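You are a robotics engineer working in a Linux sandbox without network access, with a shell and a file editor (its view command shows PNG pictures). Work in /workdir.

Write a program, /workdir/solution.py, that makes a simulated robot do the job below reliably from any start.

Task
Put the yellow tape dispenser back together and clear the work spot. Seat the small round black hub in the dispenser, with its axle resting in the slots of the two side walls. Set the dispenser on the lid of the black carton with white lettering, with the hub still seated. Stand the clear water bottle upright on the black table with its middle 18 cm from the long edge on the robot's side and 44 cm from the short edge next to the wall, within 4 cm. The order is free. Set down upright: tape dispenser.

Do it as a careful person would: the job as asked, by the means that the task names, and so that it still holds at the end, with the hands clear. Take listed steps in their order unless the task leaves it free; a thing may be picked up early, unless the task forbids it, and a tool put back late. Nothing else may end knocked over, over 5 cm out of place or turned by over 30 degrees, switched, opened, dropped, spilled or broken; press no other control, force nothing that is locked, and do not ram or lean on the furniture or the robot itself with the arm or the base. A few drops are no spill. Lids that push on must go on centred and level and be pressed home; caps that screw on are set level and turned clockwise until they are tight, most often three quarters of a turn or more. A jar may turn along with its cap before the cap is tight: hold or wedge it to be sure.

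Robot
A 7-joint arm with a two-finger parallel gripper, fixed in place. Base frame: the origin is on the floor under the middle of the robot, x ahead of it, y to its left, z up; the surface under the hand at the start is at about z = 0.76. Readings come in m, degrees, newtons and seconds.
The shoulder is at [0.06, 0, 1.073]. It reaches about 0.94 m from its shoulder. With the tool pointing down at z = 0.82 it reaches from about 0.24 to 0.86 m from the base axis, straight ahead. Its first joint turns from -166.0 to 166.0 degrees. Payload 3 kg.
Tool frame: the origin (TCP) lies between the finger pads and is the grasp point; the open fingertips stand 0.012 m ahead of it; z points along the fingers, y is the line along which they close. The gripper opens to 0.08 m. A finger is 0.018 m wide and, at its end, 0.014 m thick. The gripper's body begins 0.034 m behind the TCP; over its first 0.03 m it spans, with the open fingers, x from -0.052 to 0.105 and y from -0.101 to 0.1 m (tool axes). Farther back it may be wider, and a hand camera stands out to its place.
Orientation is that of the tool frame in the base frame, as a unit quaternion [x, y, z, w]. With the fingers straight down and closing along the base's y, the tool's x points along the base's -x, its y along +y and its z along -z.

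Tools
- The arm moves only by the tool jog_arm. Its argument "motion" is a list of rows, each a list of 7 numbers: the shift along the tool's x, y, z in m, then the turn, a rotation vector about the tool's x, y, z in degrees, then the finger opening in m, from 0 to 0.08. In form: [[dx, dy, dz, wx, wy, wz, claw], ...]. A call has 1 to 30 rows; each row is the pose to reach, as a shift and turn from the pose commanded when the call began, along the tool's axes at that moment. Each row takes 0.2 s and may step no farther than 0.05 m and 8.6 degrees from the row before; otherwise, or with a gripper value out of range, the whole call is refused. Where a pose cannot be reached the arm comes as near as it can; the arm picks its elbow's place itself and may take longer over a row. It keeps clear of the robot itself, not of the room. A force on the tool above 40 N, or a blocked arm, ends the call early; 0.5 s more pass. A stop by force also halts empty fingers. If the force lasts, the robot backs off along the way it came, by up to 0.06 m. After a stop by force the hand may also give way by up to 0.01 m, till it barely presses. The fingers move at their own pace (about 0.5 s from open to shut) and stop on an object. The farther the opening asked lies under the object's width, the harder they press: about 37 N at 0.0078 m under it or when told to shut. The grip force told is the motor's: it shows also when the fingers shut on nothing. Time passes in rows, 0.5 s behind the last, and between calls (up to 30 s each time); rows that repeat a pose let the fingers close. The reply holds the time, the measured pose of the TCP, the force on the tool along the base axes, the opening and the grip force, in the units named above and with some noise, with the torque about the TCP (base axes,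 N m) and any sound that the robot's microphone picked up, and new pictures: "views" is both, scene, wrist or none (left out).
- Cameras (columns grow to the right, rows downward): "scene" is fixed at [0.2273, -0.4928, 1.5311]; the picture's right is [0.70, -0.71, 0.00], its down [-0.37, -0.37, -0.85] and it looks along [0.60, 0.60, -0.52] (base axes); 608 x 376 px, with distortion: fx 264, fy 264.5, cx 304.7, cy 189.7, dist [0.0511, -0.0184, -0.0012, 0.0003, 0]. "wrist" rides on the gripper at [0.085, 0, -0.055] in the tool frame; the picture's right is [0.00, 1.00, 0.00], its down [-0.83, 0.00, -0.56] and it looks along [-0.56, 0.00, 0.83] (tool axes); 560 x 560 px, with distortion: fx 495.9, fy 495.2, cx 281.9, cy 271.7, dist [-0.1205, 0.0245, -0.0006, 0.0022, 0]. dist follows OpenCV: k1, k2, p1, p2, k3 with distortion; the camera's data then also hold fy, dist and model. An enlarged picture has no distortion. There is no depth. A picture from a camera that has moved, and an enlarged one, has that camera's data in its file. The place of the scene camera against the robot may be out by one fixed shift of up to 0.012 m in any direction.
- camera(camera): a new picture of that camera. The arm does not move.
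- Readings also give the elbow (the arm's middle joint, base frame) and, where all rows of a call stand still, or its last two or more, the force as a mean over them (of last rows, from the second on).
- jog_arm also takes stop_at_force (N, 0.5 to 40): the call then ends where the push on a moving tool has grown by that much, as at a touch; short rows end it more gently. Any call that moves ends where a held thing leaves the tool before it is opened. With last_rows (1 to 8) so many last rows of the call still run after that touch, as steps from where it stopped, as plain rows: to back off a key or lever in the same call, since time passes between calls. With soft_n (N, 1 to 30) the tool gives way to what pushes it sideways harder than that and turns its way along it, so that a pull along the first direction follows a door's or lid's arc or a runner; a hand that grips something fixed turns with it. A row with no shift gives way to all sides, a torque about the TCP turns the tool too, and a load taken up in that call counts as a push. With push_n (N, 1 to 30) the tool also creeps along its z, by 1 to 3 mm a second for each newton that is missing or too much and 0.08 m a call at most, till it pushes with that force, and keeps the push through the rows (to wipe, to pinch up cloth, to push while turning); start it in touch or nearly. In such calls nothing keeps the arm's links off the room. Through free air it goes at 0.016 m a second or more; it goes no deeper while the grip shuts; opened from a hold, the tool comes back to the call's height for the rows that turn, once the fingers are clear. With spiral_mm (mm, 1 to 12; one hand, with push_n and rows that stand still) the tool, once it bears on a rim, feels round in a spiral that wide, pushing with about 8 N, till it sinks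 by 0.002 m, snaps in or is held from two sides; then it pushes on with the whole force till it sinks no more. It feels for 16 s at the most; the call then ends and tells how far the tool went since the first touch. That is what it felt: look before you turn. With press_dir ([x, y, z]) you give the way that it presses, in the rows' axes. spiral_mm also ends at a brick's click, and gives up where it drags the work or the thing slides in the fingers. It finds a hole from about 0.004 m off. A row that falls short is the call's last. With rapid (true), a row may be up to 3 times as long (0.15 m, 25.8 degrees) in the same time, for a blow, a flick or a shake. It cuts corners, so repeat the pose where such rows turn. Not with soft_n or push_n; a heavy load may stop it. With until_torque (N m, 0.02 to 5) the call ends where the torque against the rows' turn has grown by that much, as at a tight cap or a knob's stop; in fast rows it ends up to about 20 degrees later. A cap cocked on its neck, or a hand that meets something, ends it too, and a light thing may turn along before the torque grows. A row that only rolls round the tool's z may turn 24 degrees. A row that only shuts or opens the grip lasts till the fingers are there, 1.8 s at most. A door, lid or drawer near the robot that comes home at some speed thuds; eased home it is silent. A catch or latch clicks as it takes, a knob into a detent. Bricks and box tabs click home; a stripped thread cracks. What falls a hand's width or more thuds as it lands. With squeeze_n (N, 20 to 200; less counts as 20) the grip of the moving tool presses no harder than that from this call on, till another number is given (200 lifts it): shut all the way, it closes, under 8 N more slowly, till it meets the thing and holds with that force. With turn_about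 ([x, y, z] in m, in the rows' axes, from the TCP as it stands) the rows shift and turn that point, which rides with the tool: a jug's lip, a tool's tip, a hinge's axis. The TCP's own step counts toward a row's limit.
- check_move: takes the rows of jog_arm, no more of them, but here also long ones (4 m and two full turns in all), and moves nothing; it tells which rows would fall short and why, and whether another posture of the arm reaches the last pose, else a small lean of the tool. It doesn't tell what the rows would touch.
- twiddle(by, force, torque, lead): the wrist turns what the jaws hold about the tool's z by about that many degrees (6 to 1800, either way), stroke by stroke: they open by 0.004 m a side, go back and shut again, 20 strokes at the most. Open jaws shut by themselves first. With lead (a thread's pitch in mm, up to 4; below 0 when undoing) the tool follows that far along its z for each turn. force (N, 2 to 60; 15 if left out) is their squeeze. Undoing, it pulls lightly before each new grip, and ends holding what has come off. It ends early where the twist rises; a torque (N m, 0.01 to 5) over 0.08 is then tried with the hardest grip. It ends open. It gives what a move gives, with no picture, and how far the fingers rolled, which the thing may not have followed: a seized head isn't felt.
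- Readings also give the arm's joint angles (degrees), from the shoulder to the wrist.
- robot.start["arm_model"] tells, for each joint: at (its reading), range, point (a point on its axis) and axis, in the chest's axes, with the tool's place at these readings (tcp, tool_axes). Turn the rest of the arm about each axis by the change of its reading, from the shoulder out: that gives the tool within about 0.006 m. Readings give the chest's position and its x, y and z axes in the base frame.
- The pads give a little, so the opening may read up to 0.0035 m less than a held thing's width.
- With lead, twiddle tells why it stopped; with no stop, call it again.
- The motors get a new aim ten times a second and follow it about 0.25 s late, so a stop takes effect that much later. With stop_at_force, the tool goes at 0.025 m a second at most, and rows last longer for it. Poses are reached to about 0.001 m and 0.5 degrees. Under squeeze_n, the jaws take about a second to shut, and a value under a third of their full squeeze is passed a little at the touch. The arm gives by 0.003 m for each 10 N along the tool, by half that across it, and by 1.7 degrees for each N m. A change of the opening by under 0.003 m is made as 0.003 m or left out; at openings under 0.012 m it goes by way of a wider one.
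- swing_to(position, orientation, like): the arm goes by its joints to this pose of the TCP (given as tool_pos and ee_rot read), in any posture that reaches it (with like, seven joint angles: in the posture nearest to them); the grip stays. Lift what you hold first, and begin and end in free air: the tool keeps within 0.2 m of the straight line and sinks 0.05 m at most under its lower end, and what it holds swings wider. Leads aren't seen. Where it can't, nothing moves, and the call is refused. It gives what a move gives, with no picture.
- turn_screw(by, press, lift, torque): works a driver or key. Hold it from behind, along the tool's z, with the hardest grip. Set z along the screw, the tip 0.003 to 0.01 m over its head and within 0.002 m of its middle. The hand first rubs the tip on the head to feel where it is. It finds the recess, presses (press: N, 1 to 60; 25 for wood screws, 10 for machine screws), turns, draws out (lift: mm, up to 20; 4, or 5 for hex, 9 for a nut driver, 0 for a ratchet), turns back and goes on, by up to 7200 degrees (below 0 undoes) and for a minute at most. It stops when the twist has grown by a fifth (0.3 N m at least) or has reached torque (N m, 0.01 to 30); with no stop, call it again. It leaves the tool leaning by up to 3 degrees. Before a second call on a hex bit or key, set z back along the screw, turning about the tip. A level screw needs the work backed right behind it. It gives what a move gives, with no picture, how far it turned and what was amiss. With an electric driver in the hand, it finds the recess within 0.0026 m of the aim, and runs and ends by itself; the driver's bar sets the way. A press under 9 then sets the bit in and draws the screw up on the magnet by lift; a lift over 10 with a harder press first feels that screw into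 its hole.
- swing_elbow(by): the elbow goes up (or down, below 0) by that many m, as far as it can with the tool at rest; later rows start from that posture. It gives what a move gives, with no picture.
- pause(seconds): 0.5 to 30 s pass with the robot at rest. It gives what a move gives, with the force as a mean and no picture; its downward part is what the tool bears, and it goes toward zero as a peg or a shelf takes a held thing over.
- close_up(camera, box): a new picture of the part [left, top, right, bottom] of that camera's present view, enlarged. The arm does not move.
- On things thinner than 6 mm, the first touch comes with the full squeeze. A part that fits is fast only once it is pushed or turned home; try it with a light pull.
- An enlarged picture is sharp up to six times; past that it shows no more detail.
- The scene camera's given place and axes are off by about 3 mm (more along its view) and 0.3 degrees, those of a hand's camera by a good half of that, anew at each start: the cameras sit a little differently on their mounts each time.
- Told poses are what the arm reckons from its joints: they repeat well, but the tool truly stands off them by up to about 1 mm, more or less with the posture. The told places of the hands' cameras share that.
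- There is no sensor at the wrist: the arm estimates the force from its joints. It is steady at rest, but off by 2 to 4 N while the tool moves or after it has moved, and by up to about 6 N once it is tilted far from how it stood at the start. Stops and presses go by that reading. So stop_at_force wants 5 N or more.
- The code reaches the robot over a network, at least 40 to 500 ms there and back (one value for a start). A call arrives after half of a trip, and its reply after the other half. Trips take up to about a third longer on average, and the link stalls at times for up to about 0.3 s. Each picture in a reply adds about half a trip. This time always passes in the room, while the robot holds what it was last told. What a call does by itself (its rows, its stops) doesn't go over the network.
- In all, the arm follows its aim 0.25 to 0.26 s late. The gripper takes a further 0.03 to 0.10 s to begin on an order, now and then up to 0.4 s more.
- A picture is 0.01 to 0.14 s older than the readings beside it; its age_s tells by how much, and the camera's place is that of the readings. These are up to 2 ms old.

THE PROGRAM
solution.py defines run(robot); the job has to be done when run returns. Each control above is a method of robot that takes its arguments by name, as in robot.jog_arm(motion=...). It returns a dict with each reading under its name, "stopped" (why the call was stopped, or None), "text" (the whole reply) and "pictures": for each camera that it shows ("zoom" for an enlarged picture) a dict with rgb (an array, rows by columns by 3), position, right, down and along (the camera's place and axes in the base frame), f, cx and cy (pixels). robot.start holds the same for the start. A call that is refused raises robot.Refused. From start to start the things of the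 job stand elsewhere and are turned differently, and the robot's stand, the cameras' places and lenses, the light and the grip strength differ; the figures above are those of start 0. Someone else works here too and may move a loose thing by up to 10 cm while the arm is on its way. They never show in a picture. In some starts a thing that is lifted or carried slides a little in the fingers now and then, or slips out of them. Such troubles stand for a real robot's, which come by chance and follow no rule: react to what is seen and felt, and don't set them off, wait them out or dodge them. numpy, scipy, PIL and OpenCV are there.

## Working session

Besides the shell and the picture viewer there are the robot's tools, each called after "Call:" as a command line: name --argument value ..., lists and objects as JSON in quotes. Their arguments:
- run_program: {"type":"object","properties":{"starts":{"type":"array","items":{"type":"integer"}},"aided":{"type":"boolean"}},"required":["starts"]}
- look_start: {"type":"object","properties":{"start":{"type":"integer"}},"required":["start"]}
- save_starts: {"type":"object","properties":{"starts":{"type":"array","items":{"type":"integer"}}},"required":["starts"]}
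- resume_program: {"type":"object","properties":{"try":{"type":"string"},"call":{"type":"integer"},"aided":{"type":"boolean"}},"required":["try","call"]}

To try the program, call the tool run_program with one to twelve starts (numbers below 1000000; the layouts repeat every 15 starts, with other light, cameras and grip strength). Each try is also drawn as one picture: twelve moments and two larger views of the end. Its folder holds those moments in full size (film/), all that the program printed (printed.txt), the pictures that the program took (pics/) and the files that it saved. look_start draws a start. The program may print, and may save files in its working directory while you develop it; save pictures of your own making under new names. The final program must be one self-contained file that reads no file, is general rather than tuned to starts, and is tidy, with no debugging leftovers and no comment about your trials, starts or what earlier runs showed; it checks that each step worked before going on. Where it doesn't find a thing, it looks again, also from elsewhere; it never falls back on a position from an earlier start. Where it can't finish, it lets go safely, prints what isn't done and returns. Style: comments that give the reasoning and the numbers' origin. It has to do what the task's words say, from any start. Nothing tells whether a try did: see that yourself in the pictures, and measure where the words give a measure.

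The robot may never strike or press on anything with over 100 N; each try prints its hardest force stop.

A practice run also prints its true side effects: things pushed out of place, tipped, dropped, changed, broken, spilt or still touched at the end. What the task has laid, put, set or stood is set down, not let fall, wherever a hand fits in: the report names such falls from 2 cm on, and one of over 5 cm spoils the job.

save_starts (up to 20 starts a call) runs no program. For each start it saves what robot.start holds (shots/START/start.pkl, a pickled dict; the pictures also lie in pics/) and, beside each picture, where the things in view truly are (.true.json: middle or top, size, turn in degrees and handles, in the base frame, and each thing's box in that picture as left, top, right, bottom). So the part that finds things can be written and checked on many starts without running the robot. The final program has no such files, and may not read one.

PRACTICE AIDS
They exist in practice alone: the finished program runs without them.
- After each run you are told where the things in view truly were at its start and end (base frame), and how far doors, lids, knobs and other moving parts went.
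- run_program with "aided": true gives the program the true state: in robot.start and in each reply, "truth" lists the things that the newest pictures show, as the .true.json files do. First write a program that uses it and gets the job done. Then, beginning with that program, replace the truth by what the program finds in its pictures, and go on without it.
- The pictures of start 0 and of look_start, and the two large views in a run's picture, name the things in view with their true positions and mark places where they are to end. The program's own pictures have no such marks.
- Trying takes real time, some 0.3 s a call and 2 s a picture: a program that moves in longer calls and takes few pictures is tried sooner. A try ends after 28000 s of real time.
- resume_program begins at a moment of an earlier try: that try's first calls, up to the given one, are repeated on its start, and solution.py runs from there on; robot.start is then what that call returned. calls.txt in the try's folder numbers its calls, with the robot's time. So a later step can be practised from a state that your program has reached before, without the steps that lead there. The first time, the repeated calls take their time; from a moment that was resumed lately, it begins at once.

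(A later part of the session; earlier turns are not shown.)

```bash
cd /workdir; sed -n 340,670p src/40_job.py; cat dev/build.sh dev/mk.sh dev/debug.py
```

```text
        self.arm.glide(backed(self.arm.tool, 0.03), step=0.008)
        self.arm.glide(backed(self.arm.tool, 0.05))

    # ------------------------------------------------------------ the dispenser

    def insertion_side(self, dispenser):
        """The side from which the hub is best put in, and the cost of that."""
        return min((max(self.room.reach(insertion(dispenser, side).shifted(shift), ["dispenser", "hub"])[1]
                        for shift in (0 * Z, 0.08 * Z, 0.13 * Z + 0.12 * side * dispenser.y)), side)
                   for side in (1, -1))[::-1]

    def is_workable(self, dispenser):
        """Whether the hub can be put in here with ease, and the whole then be carried to the lid."""
        return (dispenser.at[2] < TABLE_Z + 0.01 and self.insertion_side(dispenser)[1] < 2.5
                and self.plan_to_lid(dispenser) is not None)

    def work_spots(self):
        """Bare places at middle reach for the dispenser, its cutter toward the robot; the best first."""
        spots = []
        for radius, azimuth, yaw in grid(np.arange(0.48, 0.69, 0.04), np.arange(-90, 91, 4), (0, -20, 20)).reshape(-1, 3):
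            pose = Pose(np.r_[SHOULDER[:2], TABLE_Z] + radius * heading(azimuth), turn(Z, azimuth + 180 + yaw))
            spine = pose(np.outer((-0.065, -0.02, 0.02, 0.065), X))
            bare = map_coordinates(self.bare, (spine - GROUND[0, 0]).T[:2] / CELL, order=1).min()
            room = self.room.distance(spine + 0.02 * Z, ["dispenser", "table"]).min()
            if self.on_table(spine, 0.08).all() and room > 0.11 and bare > 0.02:
                spots.append((60 * max(0.075 - bare, 0) + 10 * max(0.17 - room, 0) + 8 * abs(radius - 0.6)
                              + abs(yaw) / 60 + np.linalg.norm(pose.at - self.dispenser.at), pose))
        return [pose for _, pose in sorted(spots, key=lambda pair: pair[0])]

    def dispenser_grips(self, empty):
        """Ways to take the dispenser, the easiest first, as (grip, wall side, tipping angle).
        Where it stands too far out for the hand to come down square on it, a slanting pinch on the
        near wall still reaches; the dispenser then tips toward the robot to meet the pads."""
        ways = [(abs(lean) / 40 + abs(roll) / 6, width_grip(lean, roll), 0, 0)
                for lean, roll in product((-28, -20, -10, 0, 8, 20, 26), (-4, 0, 4)) if empty or lean >= 20]
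        ways += [(1.5 + tip / 12 + abs(lean) / 25, wall_grip(side, lean, camera), side, tip)
                 for side, tip, lean, camera in product((1, -1), range(0, 36, 5), range(-38, 23, 12), (-1, 1))
                 if empty and (camera < 0 or lean < -20)]
        costs = [cost + max(self.room.reach(pose, ["dispenser"])[1] for pose in (tool, tool.shifted(0.07 * Z)))
                 for cost, *way in ways for tool in [self.dispenser @ self.entry(*way)]]
        return [ways[k][1:] for k in np.argsort(costs)[:8] if np.isfinite(costs[k])]

    @staticmethod
    def entry(grip, side, tip):
        """The tool in the frame of the standing dispenser as the fingers begin to close. For a pinch it
        stands outward of the wall, so that the inner finger has room in the well."""
        if not side:
            return grip
        slant = turn(X, -side * tip)
        return Pose(grip.at + MM * np.array([0, -7 * side, 7]) + slant @ (MM * np.array([0, 14 * side, -4])),
                    slant @ grip.axes)

    def plan_to_work_spot(self, empty):
        grips = self.dispenser_grips(empty)
        for goal in filter(self.is_workable, self.work_spots()[:60]):
            for grip, side, tip in grips:
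                path = self.plan_carry("dispenser", self.dispenser @ tipped(side, tip), goal, grip, (0.05, 0.09))
                if path:
                    return grip, side, tip, path, goal
        raise Setback("no way is found to bring the dispenser within easy reach")

    def bring_to_work_spot(self, empty):
        grip, side, tip, path, goal = self.plan_to_work_spot(empty)
        opening = 0.045 if side else OPEN
        start = self.approach("dispenser", lambda pose: pose @ self.entry(grip, side, tip), refit_dispenser, opening)
        if side:
            poses = between(self.arm.tool, start @ tipped(side, tip) @ grip, 4 * MM, 5)
            self.arm.jog(poses, np.linspace(opening, 0.017, len(poses)), squeeze_n=200)
        self.arm.clasp(200, *((0.010, 0.021) if side else (0.060, 0.070)))
        self.carry("dispenser", grip, path, goal)

    def rate_places_on_lid(self):
        """Poses for the dispenser on the lid with the grip that reaches them, the safest first. The
        carton bridges two pails, so the load stays within 55 mm of its middle across them. Where the
        lid is at the end of the arm's reach, the hand leans farther, or the foot's near edge lands first."""
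        outward = heading(bearing(self.lid.at - SHOULDER))
        places = []
        for x, y, yaw in grid(np.arange(-0.09, 0.091, 0.01), np.arange(-0.055, 0.056, 0.011), range(0, 360, 15)).reshape(-1, 3):
            flat = self.lid @ Pose([x, y, 0], turn(Z, yaw))
            margin = margin_on(self.lid, flat)
            for lean, tip in product((20, 24, 28), (0, 4, 8, 12)) if margin > 0.009 and flat.x @ outward < -0.4 else ():
                pose, grip = flat @ tipped(-np.sign(flat.y @ outward), tip), width_grip(lean)
                if np.linalg.norm(backed(pose @ grip, HAND[2]).at + LID_LIFT * Z - SHOULDER) < LONGEST_SPAN - HAND[0]:
                    places.append((60 * max(0.035 - margin, 0) + 15 * abs(y) + tip / 12 + (lean - 20) / 8, pose, grip))
        rated = []
        for cost, pose, grip in sorted(places, key=lambda place: place[0]):
            if not rated or cost < min(rated)[0] + 0.3:
                rated.append((cost + self.room.reach(pose.shifted(LID_LIFT * Z) @ grip, ["dispenser"])[1], len(rated), pose, grip))
        return [(pose, grip) for cost, _, pose, grip in sorted(rated)[:4] if np.isfinite(cost)]

    def plan_to_lid(self, start):
        for goal, grip in self.places_on_lid:
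            if self.room.reach(start @ grip, ["dispenser"])[1] < 3:
                path = self.plan_carry("dispenser", start, goal, grip, [LID_LIFT])
                if path:
                    return grip, path, goal

    def bring_to_lid(self, grip, path, goal):
        self.approach("dispenser", lambda pose: pose @ grip, refit_dispenser)
        self.arm.clasp(200, 0.060, 0.070)
        self.carry("dispenser", grip, path, goal)

    # ------------------------------------------------------------ the hub

    def hub_grip(self, skip):
        """The best grip on the hub from either face, in its frame; None if the hand has no room."""
        def cost(grip):
            tool = self.hub @ grip
            # Both fingers clear the table best when they close along a level line.
            return (8 * abs(tool.y[2]) + 3 * tool.z[2] + self.room.reach(tool, skip)[1]
                    + self.room.reach(backed(tool, 0.09), skip[1:])[1])

        grips = [Pose(np.zeros(3), turn(X, face) @ turn(Z, a)) @ HUB_IN_HAND.inverse()
                 for face, a in product((0, 180), range(0, 360, 10))]
        grip = min((grip for grip in grips if (self.hub @ grip).z[2] < -0.3), key=cost)
        return grip if np.isfinite(cost(grip)) else None

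    def take_hub(self, grip):
        hub = self.approach("hub", lambda pose: pose @ grip, refit_hub)
        self.arm.clasp(25, 0.070, 0.0775)
        self.hub_taken = True
        self.lift("hub", hub, 0.08)

    def hub_in_hand(self, picture):
        """The hub's pose in the tool's frame. Between flat pads it can slide, and turn about their normal."""
        guesses = [picture.tool @ Pose(HUB_IN_HAND.at, turn(Y, a) @ HUB_IN_HAND.axes) for a in range(-20, 21, 5)]
        shifts = shifts_within(15, 0, 15) @ picture.tool.axes.T
        hub = match_hub([picture], guesses, shifts, slack(5 * MM, 5 * MM, 4, 4), 0.65)
        if hub is None:
            raise Setback("the hub is not seen in the fingers as it should be")
        return picture.tool.inverse() @ hub

    def aim_at_slots(self, side):
        """Measures the dispenser and the held hub in the posture of the insertion itself, so that
        the errors of arm and camera drop out. Gives the tool's pose with the hub on its seat."""
        pictures = []
        for shift in (0.13 * Z + 0.12 * side * self.dispenser.y, 0.085 * Z):
            tool = insertion(self.dispenser, side).shifted(shift)
            self.arm.glide(tool) if self.arm.tool.near(tool, 0.2, 15) else self.arm.travel(tool)
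            picture = self.arm.look()
            held = self.hub_in_hand(picture)
            picture.paint(picture.hidden, (picture.tool @ held)(Hub.BODY))
            pictures.append(picture)
            if not self.keep("dispenser", refit(Dispenser, picture, self.dispenser)):
                raise Setback("the dispenser is no longer where it was")
        dispenser, _, _ = fit(Dispenser, self.dispenser, pictures, slack(xy=3 * MM, z=MM, yaw=1), (2, 1, 1))
        # Across the walls is the line of sight; by touch, the gap's middle lies 1.1 mm farther than it looks.
        return insertion(dispenser, side, held).shifted(-1.1 * MM * side * dispenser.y)

    def seat_hub(self):
        """The held hub has 1.3 mm of play across the walls and 2 mm along them. If it lands on a wall,
        14 mm or more above its seat, it is lifted and tried that much aside."""
        side, _ = self.insertion_side(self.dispenser)
        for spread in (MM, 2 * MM):
            seated = self.aim_at_slots(side)
            height = 0.056      # with the drum just above the walls
            for along, across in ((0, 0), (0, 1.3), (0, -1.3), (2, 0), (-2, 0)):
                aim = seated.shifted(spread * (along * self.dispenser.x + across * self.dispenser.y))
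                self.arm.settle(aim.shifted(height * Z))
                self.arm.feel(aim.shifted(-4 * MM * Z), 7, near=9 * MM)
                stop = self.arm.tool.at[2] - seated.at[2]
                if stop < 7 * MM:
                    self.hub = self.arm.tool @ self.held[1]
                    self.release()
                    return
                height = max(stop + 6 * MM, 0.024)
                self.arm.glide(aim.shifted(height * Z), step=0.01)
            self.arm.glide(seated.shifted(0.085 * Z), step=0.015)
        raise Setback("the hub does not go down into the slots")

    # ------------------------------------------------------------ the bottle

    def move_bottle(self, start, grip, path, goal, lift):
        """Carries it by the cap, which is stiff, and from which it hangs upright by itself."""
        self.approach("bottle", lambda pose: Pose(pose.at, start.axes) @ grip, partial(refit, Bottle))
        self.arm.clasp(20, 0.026, 0.035)
        self.carry("bottle", grip, path, goal, lift)

    def plan_to_stand(self):
        """Start, grip, path and goal for the upright bottle, which may be taken and left at any turn."""
        def ranked(at, grip):
            poses = [Pose(at, turn(Z, yaw)) for yaw in range(0, 360, 15)]
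            costs = [max(self.room.reach(tool, ["bottle"])[1] for tool in (pose @ grip, backed(pose @ grip, 0.09)))
                     for pose in poses]
            return [(costs[k], poses[k]) for k in np.argsort(costs)[:5] if np.isfinite(costs[k])]

        plans = []
        for lean in (-35, -20, -10, 0, 10, 20, 35):
            grip = cap_grip(lean)
            pairs = product(ranked(self.bottle.at, grip), ranked(self.bottle_goal + Bottle.TO_FOOT * Z, grip))
            plans += [(a + b + angle(start.x, goal.x) / 200 + abs(lean) / 60, start, grip, goal)
                      for (a, start), (b, goal) in pairs]
        for _, start, grip, goal in sorted(plans, key=lambda plan: plan[0])[:25]:
            path = self.plan_carry("bottle", start, goal, grip, [0.035])
            if path:
                return start, grip, path, goal
        raise Setback("no way is found to carry the bottle")

    def plan_to_raise(self):
        """The same for a lying bottle: it is swung up about the edge of its foot, just off the table."""
        start = Pose(self.bottle.at, axes_from(self.bottle.z * [1, 1, 0], Z))
        edge = start @ Pose([-Bottle.RADIUS, 0, -Bottle.TO_FOOT])
        arc = [edge @ Pose(np.zeros(3), turn(Y, a)) @ edge.inverse() @ start for a in range(0, 91, 6)]
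        plans = []
        for grip in (cap_grip(lean, camera) for lean, camera in product((45, 60, 75), (1, -1))):
            joints, cost = self.room.reach(backed(start @ grip, 0.09), ["bottle"])
            path = [pose.shifted(4 * MM * Z) @ grip for pose in arc]
            if joints is not None:
                plans.append((cost + self.room.follow([*path, backed(path[-1], 0.08)], ["bottle"], joints), grip, path))
        cost, grip, path = min(plans, key=lambda plan: plan[0], default=(np.inf, None, None))
        if not np.isfinite(cost):
            raise Setback("no way is found to raise the bottle")
        return start, grip, path, arc[-1]

    # ------------------------------------------------------------ the whole

    def prepare(self):
        if self.lid is None or self.bottle_goal is None:
            self.survey()
        self.calibrate()
        return True

    def work_on_dispenser(self):
        """Looks how dispenser and hub stand and does the next thing that is missing; True once nothing is."""
        dispenser = self.find_dispenser()
        inside = self.find_hub_in_dispenser() if self.hub_taken else None
        if inside and np.linalg.norm(inside.at - Dispenser.SEAT) < 4 * MM and "hub" not in self.fallen:
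            on_lid = dispenser.at[2] > TABLE_Z + 0.01
            if on_lid and margin_on(self.lid, dispenser) > 0 and "dispenser" not in self.fallen:
                return True
            if not on_lid:
                self.find_lid()
            plan = self.plan_to_lid(dispenser)
            if plan:
                self.bring_to_lid(*plan)
            elif on_lid and margin_on(self.lid, dispenser) > -0.02:
                return True     # it stands firm, and the hand can't get at it to do better
            else:
                self.bring_to_work_spot(empty=False)
            return False
        if not inside:
            self.find_hub()
        grip = self.hub_grip(["hub", "dispenser"] if inside else ["hub"])
        if grip and (inside or self.is_workable(dispenser)):
            self.take_hub(grip)
            self.seat_hub()
        else:
            self.bring_to_work_spot(empty=not inside)
        return False

    def work_on_bottle(self):
        bottle = self.find_bottle()
        if bottle.z[2] < 0.5:
            self.move_bottle(*self.plan_to_raise(), lift=4 * MM)
        elif np.linalg.norm((bottle.at - self.bottle_goal)[:2]) > 0.02 or "bottle" in self.fallen:
            self.move_bottle(*self.plan_to_stand(), lift=0.03)
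        else:
            return True
        return False

    def recover(self):
        """Frees the hand. What it holds goes back the way it came, or, if that has failed too, is set
        down where it is. What it has lost is taken to lie under it, until a look tells more."""
        if self.held is None:
            if self.room.clearance(self.arm.joints)[0] < 0.015:
                self.release()
            return
        name, in_tool = self.held
        lost = self.arm.load_width is None
        if self.way_back and not lost:
            (origin, *path), self.way_back = self.way_back, None
            if path:
                self.arm.glide(*path[np.argmin([np.linalg.norm(pose.at - self.arm.tool.at) for pose in path])::-1])
            else:
                self.arm.glide(self.arm.tool.shifted(0.06 * Z), step=0.015)
                self.arm.travel(origin.shifted(0.08 * Z))
            self.lower(origin)
        elif not lost:
            self.lower(self.landed(name, self.arm.tool @ in_tool) @ in_tool.inverse())
        self.keep(name, self.landed(name, self.arm.tool @ in_tool))
        self.release()
        if lost:
            self.fallen.add(name)

    def landed(self, name, pose):
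        """The pose of a thing after it has sunk straight down onto the table or the lid."""
        body = {"hub": Hub.BODY, "dispenser": Dispenser.FOOT,
                "bottle": Bottle.RADIUS * ring(8) - Bottle.TO_FOOT * Z}[name]
        return pose.shifted((self.surface_under(pose.at) - pose(body)[:, 2].min()) * Z)

    def persist(self, work, attempts):
        """Calls work until it tells that all is done. After a setback the hand is freed first."""
        upset = False
        for attempt in range(attempts + 2):
            try:
                if upset:
                    self.recover()
                upset = False
                if attempt < attempts and work():
                    return True
            except Setback as setback:
                print("Setback:", setback)
                self.arm.setbacks += 1
                upset = True
        return False

    def run(self):
        """The bottle comes last, since the elbow passes low over its goal on the way to the carton.
        It starts next to the carton, so after any trouble with it both are looked at once more."""
        dispenser_done = bottle_done = False
        for _ in range(2 if self.persist(self.prepare, 5) else 0):
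            dispenser_done = self.persist(self.work_on_dispenser, 14)
            setbacks = self.arm.setbacks
            bottle_done = self.persist(self.work_on_bottle, 8)
            if self.arm.setbacks == setbacks:
                break
        if not dispenser_done:
            print("Not done: the dispenser does not stand on the lid with its hub seated.")
        if not bottle_done:
            print("Not done: the bottle does not stand at its place.")


def run(robot):
    Job(robot).run()
#!/bin/bash
cd /workdir; cat src/*.py > solution.py; [ "$1" = final ] || cat dev/debug.py >> solution.py; python3 -m py_compile solution.py && wc -l solution.py
#!/bin/bash
# dev/mk.sh < snippet : debug build plus an own run()
cd /workdir; cat src/*.py dev/debug.py - > solution.py; python3 -m py_compile solution.py

# ======== dev only ========
import time as _t, traceback as _tb
np.set_printoptions(suppress=True,linewidth=200)
_TRUTH={}; _CLK=[0]; _N=[0]
def _s(x):
    if isinstance(x,Pose): return f'{(x.at*1000).round(1)} az{bearing(x.x):.1f} zt{angle(x.z,Z):.1f}@{bearing(x.z):.0f}'
    if isinstance(x,np.ndarray): return str((x*1000).round(1))
    if isinstance(x,float): return f'{x:.3f}'
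    if isinstance(x,tuple): return '('+', '.join(_s(y) for y in x)+')'
    return str(x)[:40]
_LOG=open('log.txt','w'); _TR=open('trace.txt','w')
def _p(*a): print(f'[{_CLK[0]:6.1f} #{_N[0]}]',*a,file=_LOG,flush=True)
_note=Arm.note
def note(self,reply):
    _CLK[0]=reply.get('clock',0); _N[0]+=reply is not self.robot.start
    for t in reply.get('truth') or []:
        o=_TRUTH.get(t['name']); _TRUTH[t['name']]=t
        c=lambda t: np.array(t.get('centre',t.get('top',[0,0,0])))
        if o and np.linalg.norm(c(o)-c(t))>0.012 and t['name'] in ('tape hub','tape dispenser','water bottle','carton top','red bucket','birthday candle pack') and not self.load_width: _p('   (moved',t['name'],c(o),'->',c(t),t.get('yaw'),t.get('tilt'),')')
    print(f"{_N[0]} {_CLK[0]:.1f} p{reply['tool_pos']} r{reply['ee_rot']} q{np.round(reply['joint angles']).astype(int).tolist()} gap {reply['finger_gap']} {reply['grasp_force']} F{reply['ft_force']} T{reply['ft_torque']}",file=_TR,flush=True)
    if reply.get('stopped'): _p('   stopped:',reply['stopped'][:110],reply['ft_force'],reply['finger_gap'])
    if reply.get('sound'): _p('   sound:',reply['sound'])
    return _note(self,reply)
Arm.note=note
def _wrap(cls,name,truth=None,enter=False):
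    f=getattr(cls,name)
    def g(self,*a,**k):
        if enter: _p('>',name)
        r=f(self,*a,**k); t=_TRUTH.get(truth); arm=self if cls is Arm else self.arm
        _p(' ',name,_s(r),(f"| true {t.get('centre',t.get('top'))} {t.get('yaw')} {t.get('tilt')}" if t else ''),(f'| q{arm.joints.round().astype(int)} gap {arm.gap} F{arm.force} z {arm.tool.at[2]:.4f}' if cls is Arm else ''))
        return r
    setattr(cls,name,g)
for n,t in dict(find_lid='carton top',find_dispenser='tape dispenser',find_hub='tape hub',find_bottle='water bottle',find_hub_in_dispenser='tape hub',hub_in_hand=None,aim_at_slots='tape dispenser',approach=None).items(): _wrap(Job,n,t)
for n in ('survey','calibrate','bring_to_work_spot','bring_to_lid','take_hub','seat_hub','move_bottle','recover'): _wrap(Job,n,None,True)
for n in ('feel','clasp'): _wrap(Arm,n)
_refit=refit
def refit(model,picture,pose):
    r=_refit(model,picture,pose); _p('  refit',model.__name__,_s(r)); return r
_fit=fit
def fit(model,guess,pictures,loose,reaches,*a):
    r=_fit(model,guess,pictures,loose,reaches,*a); _SH.append(round(float(r[1]),2)); return r
_SH=[]
_p0=_p
def _p(*a):
    if _SH: a=a+(f'shares{_SH[-6:]}',); _SH.clear()
    _p0(*a)
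_si=Setback.__init__
def _init(self,*a): _p('!! SETBACK',*a); _si(self,*a)
Setback.__init__=_init
_run=Job.run
def _jobrun(self):
    try: _run(self)
    except BaseException: _p(_tb.format_exc()); raise
    finally: _p('end mount',(self.arm.mount_error[:3]*1e3).round(2),np.degrees(self.arm.mount_error[3:]).round(2),'goal',self.bottle_goal)
Job.run=_jobrun
```

```bash
cd /workdir; dev/build.sh
```

```text
1596 solution.py
```

Call:
run_program --starts '[53,54,55,56,57,58,59,61]' --aided true

```text
start 53: the program ran to its end; ended at 290 s after 177 calls; force stops 0; side effects: none; picture: runs/034_start53/film.png
truly, at the start (base frame, m): tape hub middle [0.565, -0.115, 0.781], turned 120.0 degrees; tape dispenser middle [0.85, 0.151, 0.811], turned -13.0 degrees; carton top top [0.719, 0.498, 1.034], turned 90.0 degrees; water bottle middle [0.722, 0.311, 0.878], turned 38.0 degrees; black work table top [0.61, -0.237, 0.76], turned 90.0 degrees
truly, at the end (base frame, m): tape hub middle [0.741, 0.524, 1.107], turned 45.0 degrees; tape dispenser middle [0.718, 0.499, 1.085], turned -45.0 degrees; water bottle middle [0.396, 0.147, 0.878], turned 53.0 degrees; black work table top [0.61, -0.237, 0.76], turned 90.0 degrees; bottle cap middle [0.396, 0.147, 0.991], turned 53.0 degrees; bucket lid middle [0.406, 0.403, 1.038], turned 90.0 degrees
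truly, parts that move: carton lid turns from 0 (shut) to 115 (open) degrees: -0 at the start, -0 to -0 on the way, -0 at the end

start 54: the program ran to its end; ended at 350 s after 176 calls; force stops 0; side effects: none; picture: runs/034_start54/film.png
truly, at the start (base frame, m): tape hub middle [0.565, -0.165, 0.781], turned 120.0 degrees; dispenser hub seat top [0.919, -0.048, 0.796], turned -18.0 degrees; tape dispenser middle [0.909, -0.08, 0.811], turned -18.0 degrees; carton top top [0.719, 0.448, 1.034], turned 90.0 degrees; water bottle middle [0.722, 0.261, 0.878], turned 38.0 degrees; black work table top [0.61, -0.287, 0.76], turned 90.0 degrees
truly, at the end (base frame, m): tape hub middle [0.753, 0.449, 1.107], turned 0.0 degrees; dispenser hub seat top [0.753, 0.448, 1.07], turned -90.0 degrees; tape dispenser middle [0.719, 0.448, 1.085], turned -90.0 degrees; carton top top [0.719, 0.448, 1.034], turned 90.0 degrees; water bottle middle [0.401, 0.1, 0.878], turned 38.0 degrees; black work table top [0.61, -0.287, 0.76], turned 90.0 degrees; bottle cap middle [0.401, 0.1, 0.991], turned 38.0 degrees; bucket lid middle [0.406, 0.353, 1.038], turned 90.0 degrees
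truly, parts that move: carton lid turns from 0 (shut) to 115 (open) degrees: -0 at the start, -0 to -0 on the way, -0 at the end

start 55: the program ran to its end; ended at 1705 s after 1146 calls; force stops 0; side effects: dispenser tipped; crumb was pushed out of place; candle pack was pushed out of place; wrapper was pushed out of place; dispenser was dropped, not set down; tape dispenser was let fall 31 cm into its place; picture: runs/034_start55/film.png
truly, at the start (base frame, m): tape hub middle [0.565, -0.115, 0.781], turned 120.0 degrees; tape dispenser middle [0.896, 0.192, 0.811], turned 115.0 degrees; carton top top [0.719, 0.498, 1.034], turned 90.0 degrees; water bottle middle [0.722, 0.311, 0.878], turned 38.0 degrees; black work table top [0.61, -0.237, 0.76], turned 90.0 degrees; bucket lid middle [0.406, 0.403, 1.038], turned 90.0 degrees; red bucket middle [0.406, 0.403, 0.888], turned 90.0 degrees
truly, at the end (base frame, m): dispenser hub seat top [0.672, 0.28, 0.796], turned 81.0 degrees; tape dispenser middle [0.641, 0.299, 0.794], turned 81.0 degrees; carton top top [0.719, 0.499, 1.034], turned 90.0 degrees; water bottle middle [0.735, 0.346, 0.88], turned 15.0 degrees; black work table top [0.61, -0.237, 0.76], turned 90.0 degrees; bottle cap middle [0.728, 0.324, 0.991], turned 15.0 degrees; carton lid middle [0.719, 0.497, 1.033], turned to -0.0 degrees (shut 0.0, open 115.0); decorating set carton middle [0.719, 0.499, 0.985], turned 90.0 degrees; rear old tape scrap middle [0.702, 0.275, 0.834], turned 172.0 degrees; berry filling pail lid middle [0.603, 0.503, 0.936], turned 82.0 degrees; bucket lid middle [0.316, 0.388, 1.038], turned 96.0 degrees
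truly, parts that move: carton lid turns from 0 (shut) to 115 (open) degrees: -0 at the start, -0 to -0 on the way, -0 at the end
Setback: what was held has slipped out of the fingers
Setback: the dispenser is no longer where it was
Setback: the dispenser is not to be seen
Setback: the dispenser is not to be seen
Setback: the dispenser is not to be seen
Setback: the dispenser is not to be seen
Setback: the dispenser is not to be seen
Setback: the dispenser is not to be seen
Setback: the dispenser is not to be seen
Setback: the dispenser is not to be seen
Setback: the dispenser is not to be seen
Setback: the dispenser is not to be seen
Setback: no way is found to carry the bottle
Setback: no way is found to carry the bottle
Setback: no way is found to carry the bottle
Setback: no way is found to carry the bottle
Setback: no way is found to carry the bottle
Setback: no way is found to carry the bottle
Setback: no way is found to carry the bottle
Setback: no way is found to carry the bottle
Setback: the dispenser is not to be seen
Setback: the dispenser is not to be seen
Setback: the dispenser is not to be seen
Setback: the dispenser is not to be seen
Setback: the dispenser is not to be seen
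Setback: the dispenser is not to be seen
Setback: the dispenser is not to be seen
Setback: the dispenser is not to be seen
Setback: the dispenser is not to be seen
Setback: the dispenser is not to be seen
Setback: the dispenser is not to be seen
Setback: the dispenser is not to be seen
Setback: the dispenser is not to be seen
Setback: the dispenser is not to be seen
Setback: no way is found to carry the bottle
Setback: no way is found to carry the bottle
Setback: no way is found to carry the bottle
Setback: no way is found to carry the bottle
Setback: no way is found to carry the bottle
Setback: no way is found to carry the bottle
Setback: no way is found to carry the bottle
Setback: no way is found to carry the bottle
Not done: the dispenser does not stand on the lid with its hub seated.
Not done: the bottle does not stand at its place.

start 56: the program ran to its end; ended at 278 s after 172 calls; force stops 0; side effects: none; picture: runs/034_start56/film.png
truly, at the start (base frame, m): tape hub middle [0.389, -0.481, 0.781], turned 75.0 degrees; dispenser hub seat top [0.493, -0.6, 0.796], turned 57.0 degrees; tape dispenser middle [0.521, -0.618, 0.811], turned 57.0 degrees; carton top top [0.931, -0.156, 1.034], turned 45.0 degrees; water bottle middle [0.801, -0.291, 0.878], turned -7.0 degrees; black work table top [0.334, -0.599, 0.76], turned 45.0 degrees; bucket lid middle [0.643, -0.002, 1.038], turned 45.0 degrees
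truly, at the end (base frame, m): tape hub middle [0.908, -0.215, 1.107], turned -44.0 degrees; dispenser hub seat top [0.908, -0.215, 1.07], turned -135.0 degrees; tape dispenser middle [0.884, -0.192, 1.085], turned -135.0 degrees; water bottle middle [0.459, -0.179, 0.878], turned -7.0 degrees; black work table top [0.334, -0.599, 0.76], turned 45.0 degrees; bottle cap middle [0.459, -0.179, 0.991], turned -7.0 degrees; bucket lid middle [0.643, -0.002, 1.038], turned 45.0 degrees
truly, parts that move: carton lid turns from 0 (shut) to 115 (open) degrees: -0 at the start, -0 to -0 on the way, -0 at the end

start 57: the program ran to its end; ended at 307 s after 176 calls; force stops 0; side effects: none; picture: runs/034_start57/film.png
truly, at the start (base frame, m): tape hub middle [0.615, -0.065, 0.781], turned 120.0 degrees; dispenser hub seat top [0.926, -0.078, 0.796], turned -123.0 degrees; tape dispenser middle [0.898, -0.059, 0.811], turned -123.0 degrees; carton top top [0.769, 0.548, 1.034], turned 90.0 degrees; water bottle middle [0.772, 0.361, 0.878], turned 38.0 degrees; black work table top [0.66, -0.187, 0.76], turned 90.0 degrees; bucket lid middle [0.456, 0.453, 1.038], turned 90.0 degrees
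truly, at the end (base frame, m): tape hub middle [0.793, 0.492, 1.107], turned 0.0 degrees; dispenser hub seat top [0.794, 0.492, 1.07], turned -90.0 degrees; tape dispenser middle [0.76, 0.492, 1.085], turned -90.0 degrees; water bottle middle [0.451, 0.201, 0.878], turned 38.0 degrees; black work table top [0.66, -0.187, 0.76], turned 90.0 degrees; bottle cap middle [0.451, 0.201, 0.991], turned 38.0 degrees; bucket lid middle [0.456, 0.453, 1.038], turned 90.0 degrees
truly, parts that move: carton lid turns from 0 (shut) to 115 (open) degrees: -0 at the start, -0 to -0 on the way, -0 at the end

start 58: the program ran to its end; ended at 349 s after 210 calls; force stops 0; side effects: none; picture: runs/034_start58/film.png
truly, at the start (base frame, m): tape hub middle [0.565, -0.015, 0.781], turned 120.0 degrees; dispenser hub seat top [0.847, 0.136, 0.796], turned -172.0 degrees; tape dispenser middle [0.843, 0.169, 0.811], turned -172.0 degrees; carton top top [0.719, 0.598, 1.034], turned 90.0 degrees; water bottle middle [0.722, 0.411, 0.878], turned 38.0 degrees; black work table top [0.61, -0.137, 0.76], turned 90.0 degrees
truly, at the end (base frame, m): tape hub middle [0.742, 0.541, 1.107], turned 0.0 degrees; dispenser hub seat top [0.743, 0.541, 1.07], turned -90.0 degrees; tape dispenser middle [0.71, 0.541, 1.085], turned -90.0 degrees; water bottle middle [0.404, 0.246, 0.878], turned 38.0 degrees; black work table top [0.61, -0.137, 0.76], turned 90.0 degrees; bottle cap middle [0.404, 0.246, 0.991], turned 38.0 degrees; bucket lid middle [0.406, 0.503, 1.038], turned 90.0 degrees
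truly, parts that move: carton lid turns from 0 (shut) to 115 (open) degrees: -0 at the start, -0 to -0 on the way, -0 at the end
Setback: what was held has slipped out of the fingers

start 59: the program ran to its end; ended at 343 s after 183 calls; force stops 0; side effects: none; picture: runs/034_start59/film.png
truly, at the start (base frame, m): tape hub middle [0.565, -0.015, 0.781], turned 120.0 degrees; dispenser hub seat top [0.875, -0.011, 0.796], turned 176.0 degrees; tape dispenser middle [0.877, 0.022, 0.811], turned 176.0 degrees; carton top top [0.719, 0.598, 1.034], turned 90.0 degrees; water bottle middle [0.722, 0.411, 0.878], turned 38.0 degrees; black work table top [0.61, -0.137, 0.76], turned 90.0 degrees
truly, at the end (base frame, m): tape hub middle [0.743, 0.541, 1.107], turned 0.0 degrees; dispenser hub seat top [0.743, 0.541, 1.07], turned -90.0 degrees; tape dispenser middle [0.71, 0.541, 1.085], turned -90.0 degrees; water bottle middle [0.401, 0.255, 0.878], turned 53.0 degrees; black work table top [0.61, -0.137, 0.76], turned 90.0 degrees; bottle cap middle [0.401, 0.255, 0.991], turned 53.0 degrees; bucket lid middle [0.406, 0.503, 1.038], turned 90.0 degrees
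truly, parts that move: carton lid turns from 0 (shut) to 115 (open) degrees: -0 at the start, -0 to -0 on the way, -0 at the end

start 61: the program ran to its end; ended at 388 s after 180 calls; force stops 0; side effects: none; picture: runs/034_start61/film.png
truly, at the start (base frame, m): tape hub middle [0.565, -0.115, 0.781], turned 120.0 degrees; dispenser hub seat top [0.876, 0.103, 0.796], turned -83.0 degrees; tape dispenser middle [0.843, 0.099, 0.811], turned -83.0 degrees; carton top top [0.719, 0.498, 1.034], turned 90.0 degrees; water bottle middle [0.722, 0.311, 0.878], turned 38.0 degrees; black work table top [0.61, -0.237, 0.76], turned 90.0 degrees; bucket lid middle [0.406, 0.403, 1.038], turned 90.0 degrees; bottle cap middle [0.722, 0.311, 0.991], turned 38.0 degrees
truly, at the end (base frame, m): tape hub middle [0.745, 0.521, 1.107], turned 45.0 degrees; tape dispenser middle [0.721, 0.496, 1.085], turned -45.0 degrees; water bottle middle [0.399, 0.153, 0.878], turned 68.0 degrees; black work table top [0.61, -0.237, 0.76], turned 90.0 degrees; bottle cap middle [0.399, 0.153, 0.991], turned 68.0 degrees; bucket lid middle [0.406, 0.403, 1.038], turned 90.0 degrees
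truly, parts that move: carton lid turns from 0 (shut) to 115 (open) degrees: -0 at the start, -0 to -0 on the way, -0 at the end
```

```bash
cd /workdir; cut -c1-220 runs/034_start55/log.txt | head -90; echo; cut -c1-220 runs/034_start58/log.txt | grep -n -B12 -A25 SETBACK
```

```text
[   0.0 #0] > survey
[  33.0 #20]   find_lid [ 717.4  498.4 1034.4] az-0.1 zt0.0@125 | true [0.719, 0.498, 1.034] 90.0 None  shares[0.1, 0.24, 0.34, 0.49, 0.84, 0.71]
[  33.0 #20]   survey None  
[  33.0 #20] > calibrate
[  37.6 #22]   find_hub [ 564.8 -112.2  781.2] az0.1 zt12.9@30 | true [0.565, -0.115, 0.781] 120.0 13  shares[0.86, 0.86, 0.87]
[  52.1 #30]   calibrate None   shares[0.88, 0.99, 0.9, 0.91, 0.92, 0.95]
[  60.4 #34]   find_dispenser [895.9 192.6 760.4] az25.5 zt0.0@-16 | true [0.896, 0.192, 0.811] 115.0 0  shares[0.93, 0.47, 0.31, 0.24, 0.09]
[  65.3 #37]   find_hub [ 564.7 -113.9  781.2] az-1.4 zt13.4@28 | true [0.565, -0.115, 0.781] 120.0 13  shares[0.88, 0.88, 0.88]
[  65.3 #37] > bring_to_work_spot
[  71.9 #42]   refit Dispenser [897.1 192.8 760.3] az25.4 zt0.0@8 shares[0.93]
[  74.0 #44]   refit Dispenser [897.3 193.  760.1] az25.4 zt0.0@6 shares[0.81]
[  80.8 #48]   feel False  | q[ 11  73   2  48   7  33 -19] gap 0.0799 F[-0.1  1.2  0.1] z 0.8232
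[  80.8 #48]   approach [896.  192.4 760.1] az25.4 zt0.0@6  
[  84.0 #50]   clasp None  | q[ 11  73   3  47   7  33 -19] gap 0.064 F[-1.7  1.2 -0.2] z 0.8232
[  98.2 #56]    stopped: stopped in row 11: the force on the tool changed by as much as was asked; the commanded pose now lies on the r [1.3, -0.5, -8.1] 0.0622
[ 100.8 #58]    stopped: stopped in row 3: the force on the tool changed by as much as was asked; the commanded pose now lies on the ro [1.0, 0.7, -7.0] 0.0622
[ 102.0 #59]   feel True  | q[ -55   44   25   92  -17   76 -170] gap 0.0622 F[ 1.   0.6 -7.9] z 0.8295
[ 107.0 #62]   bring_to_work_spot None  
[ 113.6 #65]   find_dispenser [ 556.6 -333.7  760.1] az145.9 zt0.0@-179 | true [0.558, -0.335, 0.811] -124.0 0  shares[0.94, 0.7, 0.47, 0.39, 0.13]
[ 116.6 #67]   find_hub [ 564.6 -113.9  781.2] az-1.3 zt13.2@28 | true [0.565, -0.115, 0.781] 120.0 13  shares[0.88, 0.88, 0.87]
[ 116.6 #67] > take_hub
[ 135.3 #80]   feel False  | q[-11  26  -4 135 130  32  20] gap 0.0781 F[-0.2  2.3 -0.1] z 0.7858 shares[0.91, 0.91]
[ 135.3 #80]   approach [ 565.  -114.   781.5] az-1.3 zt12.7@30  
[ 138.5 #82]   clasp None  | q[-11  26  -4 135 130  32  20] gap 0.0736 F[-0.2  2.5 -0.1] z 0.7857
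[ 140.6 #83]   take_hub None  
[ 140.6 #83] > seat_hub
[ 149.7 #87]   hub_in_hand [-2.1  0.4  5.6] az89.9 zt121.8@-0   shares[0.97, 0.97, 0.97]
[ 149.7 #87]   refit Dispenser [ 556.6 -335.1  760.3] az145.8 zt0.0@-42 shares[0.91]
[ 152.8 #89]   hub_in_hand [-2.1  0.6  5.7] az90.0 zt121.9@-0   shares[0.98, 0.98, 0.98]
[ 152.8 #89]   refit Dispenser [ 557.2 -334.6  760.3] az145.7 zt0.0@-45 shares[1.0]
[ 152.8 #89]   aim_at_slots [ 582.6 -357.4  836.9] az-124.2 zt148.1@56 | true [0.558, -0.335, 0.811] -124.0 0  shares[0.94]
[ 164.9 #97]    stopped: stopped in row 20: the force on the tool changed by as much as was asked; the commanded pose now lies on the r [-0.3, 0.3, -2.2] 0.0736
[ 166.1 #98]   feel True  | q[ -51   36   11  104   34   50 -122] gap 0.0736 F[ 1.9 -1.  -1.4] z 0.8394
[ 169.9 #101]   seat_hub None  
[ 175.4 #104]   find_dispenser [ 556.4 -334.6  760.1] az145.4 zt0.0@-174 | true [0.557, -0.336, 0.811] -125.0 0  shares[0.94, 0.62, 0.94]
[ 179.4 #106]   find_hub_in_dispenser [-33.   -1.5  73.6] az90.0 zt90.5@90 | true [0.585, -0.354, 0.833] -35.0 90  shares[0.85, 0.92]
[ 187.1 #109]   find_lid [ 719.1  497.6 1033.8] az-0.1 zt0.0@125 | true [0.719, 0.498, 1.034] 90.0 None  shares[0.86, 0.19, 0.52, 0.87, 0.86, 0.86]
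[ 187.1 #109] > bring_to_lid
[ 197.2 #114]   refit Dispenser [ 556.2 -334.8  760.6] az145.4 zt0.0@-165 shares[0.99]
[ 199.2 #116]   refit Dispenser [ 559.2 -337.1  760.5] az145.3 zt0.0@163 shares[1.0]
[ 211.0 #125]   feel False  | q[ -34   28    0  131   -3    2 -177] gap 0.0777 F[ 0.3 -0.7 -1.5] z 0.8237
[ 211.0 #125]   approach [ 556.2 -335.   760.5] az145.3 zt0.0@163  
[ 214.2 #127]   clasp None  | q[ -34   28    0  131   -3    2 -177] gap 0.0636 F[-1.8  0.1 -0.3] z 0.8236
[ 223.5 #130]    stopped: stopped in row 4: the held thing left the tool; the commanded pose is now the measured one [0.9, 0.8, 0.3] 0.0
[ 223.5 #130] !! SETBACK what was held has slipped out of the fingers
[ 223.5 #130] > recover
[ 225.8 #131]    (moved tape hub [0.649 0.327 0.788] -> [0.647 0.368 0.766] -2.0 0 )
[ 225.8 #131]    (moved tape dispenser [0.641 0.281 0.795] -> [0.642 0.3   0.794] 79.0 98 )
[ 228.5 #133]   recover None  
[ 237.6 #138]   find_dispenser [639.2 285.3 762.3] az170.2 zt0.0@85 | true [0.642, 0.3, 0.794] 79.0 98  shares[0.26, 0.67, 0.4, 0.19, 0.48, 0.17]
[ 241.0 #140] !! SETBACK the dispenser is no longer where it was shares[0.39]
[ 241.0 #140] > recover
[ 241.0 #140]   recover None  
[ 315.6 #191] !! SETBACK the dispenser is not to be seen shares[0.14, 0.37, 0.37, 0.36, 0.37, 0.18]
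[ 315.6 #191] > recover
[ 315.6 #191]   recover None  
[ 372.3 #231] !! SETBACK the dispenser is not to be seen shares[0.12, 0.39, 0.37, 0.36, 0.37, 0.18]
[ 372.3 #231] > recover
[ 372.3 #231]   recover None  
[ 429.4 #271] !! SETBACK the dispenser is not to be seen shares[0.12, 0.38, 0.37, 0.38, 0.39, 0.12]
[ 429.4 #271] > recover
[ 429.4 #271]   recover None  
[ 487.1 #311] !! SETBACK the dispenser is not to be seen shares[0.16, 0.4, 0.4, 0.43, 0.39, 0.12]
[ 487.1 #311] > recover
[ 487.1 #311]   recover None  
[ 544.2 #351] !! SETBACK the dispenser is not to be seen shares[0.16, 0.4, 0.37, 0.35, 0.37, 0.11]
[ 544.2 #351] > recover
[ 544.2 #351]   recover None  
[ 601.4 #391] !! SETBACK the dispenser is not to be seen shares[0.14, 0.39, 0.42, 0.24, 0.37, 0.1]
[ 601.4 #391] > recover
[ 601.4 #391]   recover None  
[ 658.2 #431] !! SETBACK the dispenser is not to be seen shares[0.14, 0.36, 0.47, 0.41, 0.24, 0.07]
[ 658.2 #431] > recover
[ 658.2 #431]   recover None  
[ 716.0 #471] !! SETBACK the dispenser is not to be seen shares[0.15, 0.34, 0.29, 0.36, 0.2, 0.2]
[ 716.0 #471] > recover
[ 716.0 #471]   recover None  
[ 773.1 #511] !! SETBACK the dispenser is not to be seen shares[0.16, 0.31, 0.27, 0.42, 0.21, 0.22]
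[ 773.1 #511] > recover
[ 773.1 #511]   recover None  
[ 830.2 #551] !! SETBACK the dispenser is not to be seen shares[0.14, 0.32, 0.39, 0.29, 0.22, 0.23]
[ 830.2 #551] > recover
[ 830.2 #551]   recover None  
[ 834.3 #554]   find_bottle [728.2 325.1 992. ] az-0.0 zt0.0@-108 | true [0.735, 0.346, 0.88] 15.0 11  shares[0.85, 0.0, 0.0, 0.04]
[ 834.3 #554] !! SETBACK no way is found to carry the bottle
[ 834.3 #554] > recover
[ 834.3 #554]   recover None  
[ 839.3 #556]   find_bottle [727.4 325.2 991.9] az0.0 zt0.0@101 | true [0.735, 0.346, 0.88] 15.0 11  shares[0.94]
[ 839.3 #556] !! SETBACK no way is found to carry the bottle
[ 839.3 #556] > recover

4-[  32.2 #22] > calibrate
5-[  45.3 #28]   find_hub [562.5 -19.4 781.2] az-0.6 zt13.2@29 | true [0.565, -0.015, 0.781] 120.0 13  shares[0.2, 0.16, 0.17, 0.92, 0.92, 0.91]
6-[  60.0 #36]   calibrate None   shares[0.95, 0.98, 0.93, 0.92, 0.93, 0.95]
7-[  67.3 #39]   find_dispenser [841.4 169.1 760.4] az97.6 zt0.0@-37 | true [0.843, 0.169, 0.811] -172.0 0  shares[0.95, 0.95, 0.26, 0.46, 0.15]
8-[  71.9 #42]   find_hub [564.1 -14.9 781.2] az-1.4 zt13.3@28 | true [0.565, -0.015, 0.781] 120.0 13  shares[0.91, 0.92, 0.91]
9-[  71.9 #42] > bring_to_work_spot
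10-[  79.6 #47]   refit Dispenser [842.7 168.  760.5] az97.8 zt0.0@14 shares[0.94]
11-[  81.8 #49]   refit Dispenser [842.6 168.4 760.4] az97.8 zt0.0@34 shares[0.97]
12-[  91.0 #55]   feel False  | q[  9  71   5  42   6  67 -90] gap 0.08 F[-0.4  0.3  0.2] z 0.8230
13-[  91.0 #55]   approach [842.5 169.2 760.4] az97.8 zt0.0@34  
14-[  94.2 #57]   clasp None  | q[  9  71   5  42   6  67 -90] gap 0.0633 F[3.1 1.6 0.7] z 0.8237
15-[  95.7 #58]    stopped: stopped in row 3: the held thing left the tool; the commanded pose is now the measured one [-0.7, -0.7, 0.0] 0.0
16:[  95.7 #58] !! SETBACK what was held has slipped out of the fingers
17-[  95.7 #58] > recover
18-[ 100.7 #61]   recover None  
19-[ 104.1 #63]   find_dispenser [837.2 168.3 760.1] az99.0 zt0.0@-34 | true [0.838, 0.169, 0.811] -171.0 0  shares[0.9, 0.9, 0.44, 0.43, 0.15]
20-[ 108.5 #66]   find_hub [564.3 -15.3 781.1] az-0.6 zt13.3@29 | true [0.565, -0.015, 0.781] 120.0 13  shares[0.96, 0.95, 0.95]
21-[ 108.5 #66] > bring_to_work_spot
22-[ 116.6 #71]   refit Dispenser [837.7 168.2 760.5] az98.9 zt0.0@20 shares[0.91]
23-[ 118.7 #73]   refit Dispenser [837.8 169.9 760.5] az99.0 zt0.0@43 shares[0.99]
24-[ 130.6 #82]   feel False  | q[ 12  69   2  44  -2  67 -85] gap 0.08 F[-1.2  0.7  0.7] z 0.8242
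25-[ 130.6 #82]   approach [838.  168.4 760.5] az99.0 zt0.0@43  
26-[ 133.8 #84]   clasp None  | q[ 12  69   2  45  -2  67 -85] gap 0.0628 F[-5.8 -2.5  3.2] z 0.8243
27-[ 145.6 #89]    stopped: stopped in row 11: the force on the tool changed by as much as was asked; the commanded pose now lies on the r [-0.9, -0.6, -6.2] 0.0605
28-[ 148.4 #91]    stopped: stopped in row 5: the force on the tool changed by as much as was asked; the commanded pose now lies on the ro [-2.3, 1.9, -4.4] 0.0605
29-[ 149.5 #92]   feel True  | q[ -29   27    7  120   -6   33 -176] gap 0.0605 F[-1.3  0.7 -6.7] z 0.8320
30-[ 154.2 #95]   bring_to_work_spot None  
31-[ 160.5 #98]   find_dispenser [ 614.  -224.8  759.8] az158.1 zt0.0@-1 | true [0.616, -0.225, 0.811] -112.0 0  shares[0.94, 0.94, 0.4, 0.45, 0.09]
32-[ 163.4 #100]   find_hub [564.5 -15.1 781.1] az-0.7 zt13.2@30 | true [0.565, -0.015, 0.781] 120.0 13  shares[0.96, 0.96, 0.96]
33-[ 163.4 #100] > take_hub
34-[ 185.2 #116]   feel False  | q[-12  25   7 136 129  29  19] gap 0.08 F[ 0.7 -0.5  0.4] z 0.7853 shares[0.96, 0.95]
35-[ 185.2 #116]   approach [564.9 -15.2 781.6] az-0.6 zt12.7@30  
36-[ 188.7 #118]   clasp None  | q[-12  25   7 136 129  29  19] gap 0.0741 F[ 0.6 -0.7  0. ] z 0.7851
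37-[ 190.8 #119]   take_hub None  
38-[ 190.8 #119] > seat_hub
39-[ 200.1 #123]   hub_in_hand [-0.9  0.1  7.5] az90.1 zt115.2@0   shares[0.96, 0.96, 0.8]
40-[ 200.1 #123]   refit Dispenser [ 614.6 -226.   760.1] az158.1 zt0.0@-6 shares[0.92]
41-[ 203.1 #125]   hub_in_hand [-0.9  0.2  7.8] az90.1 zt115.1@0   shares[0.97, 0.97, 0.78]
```

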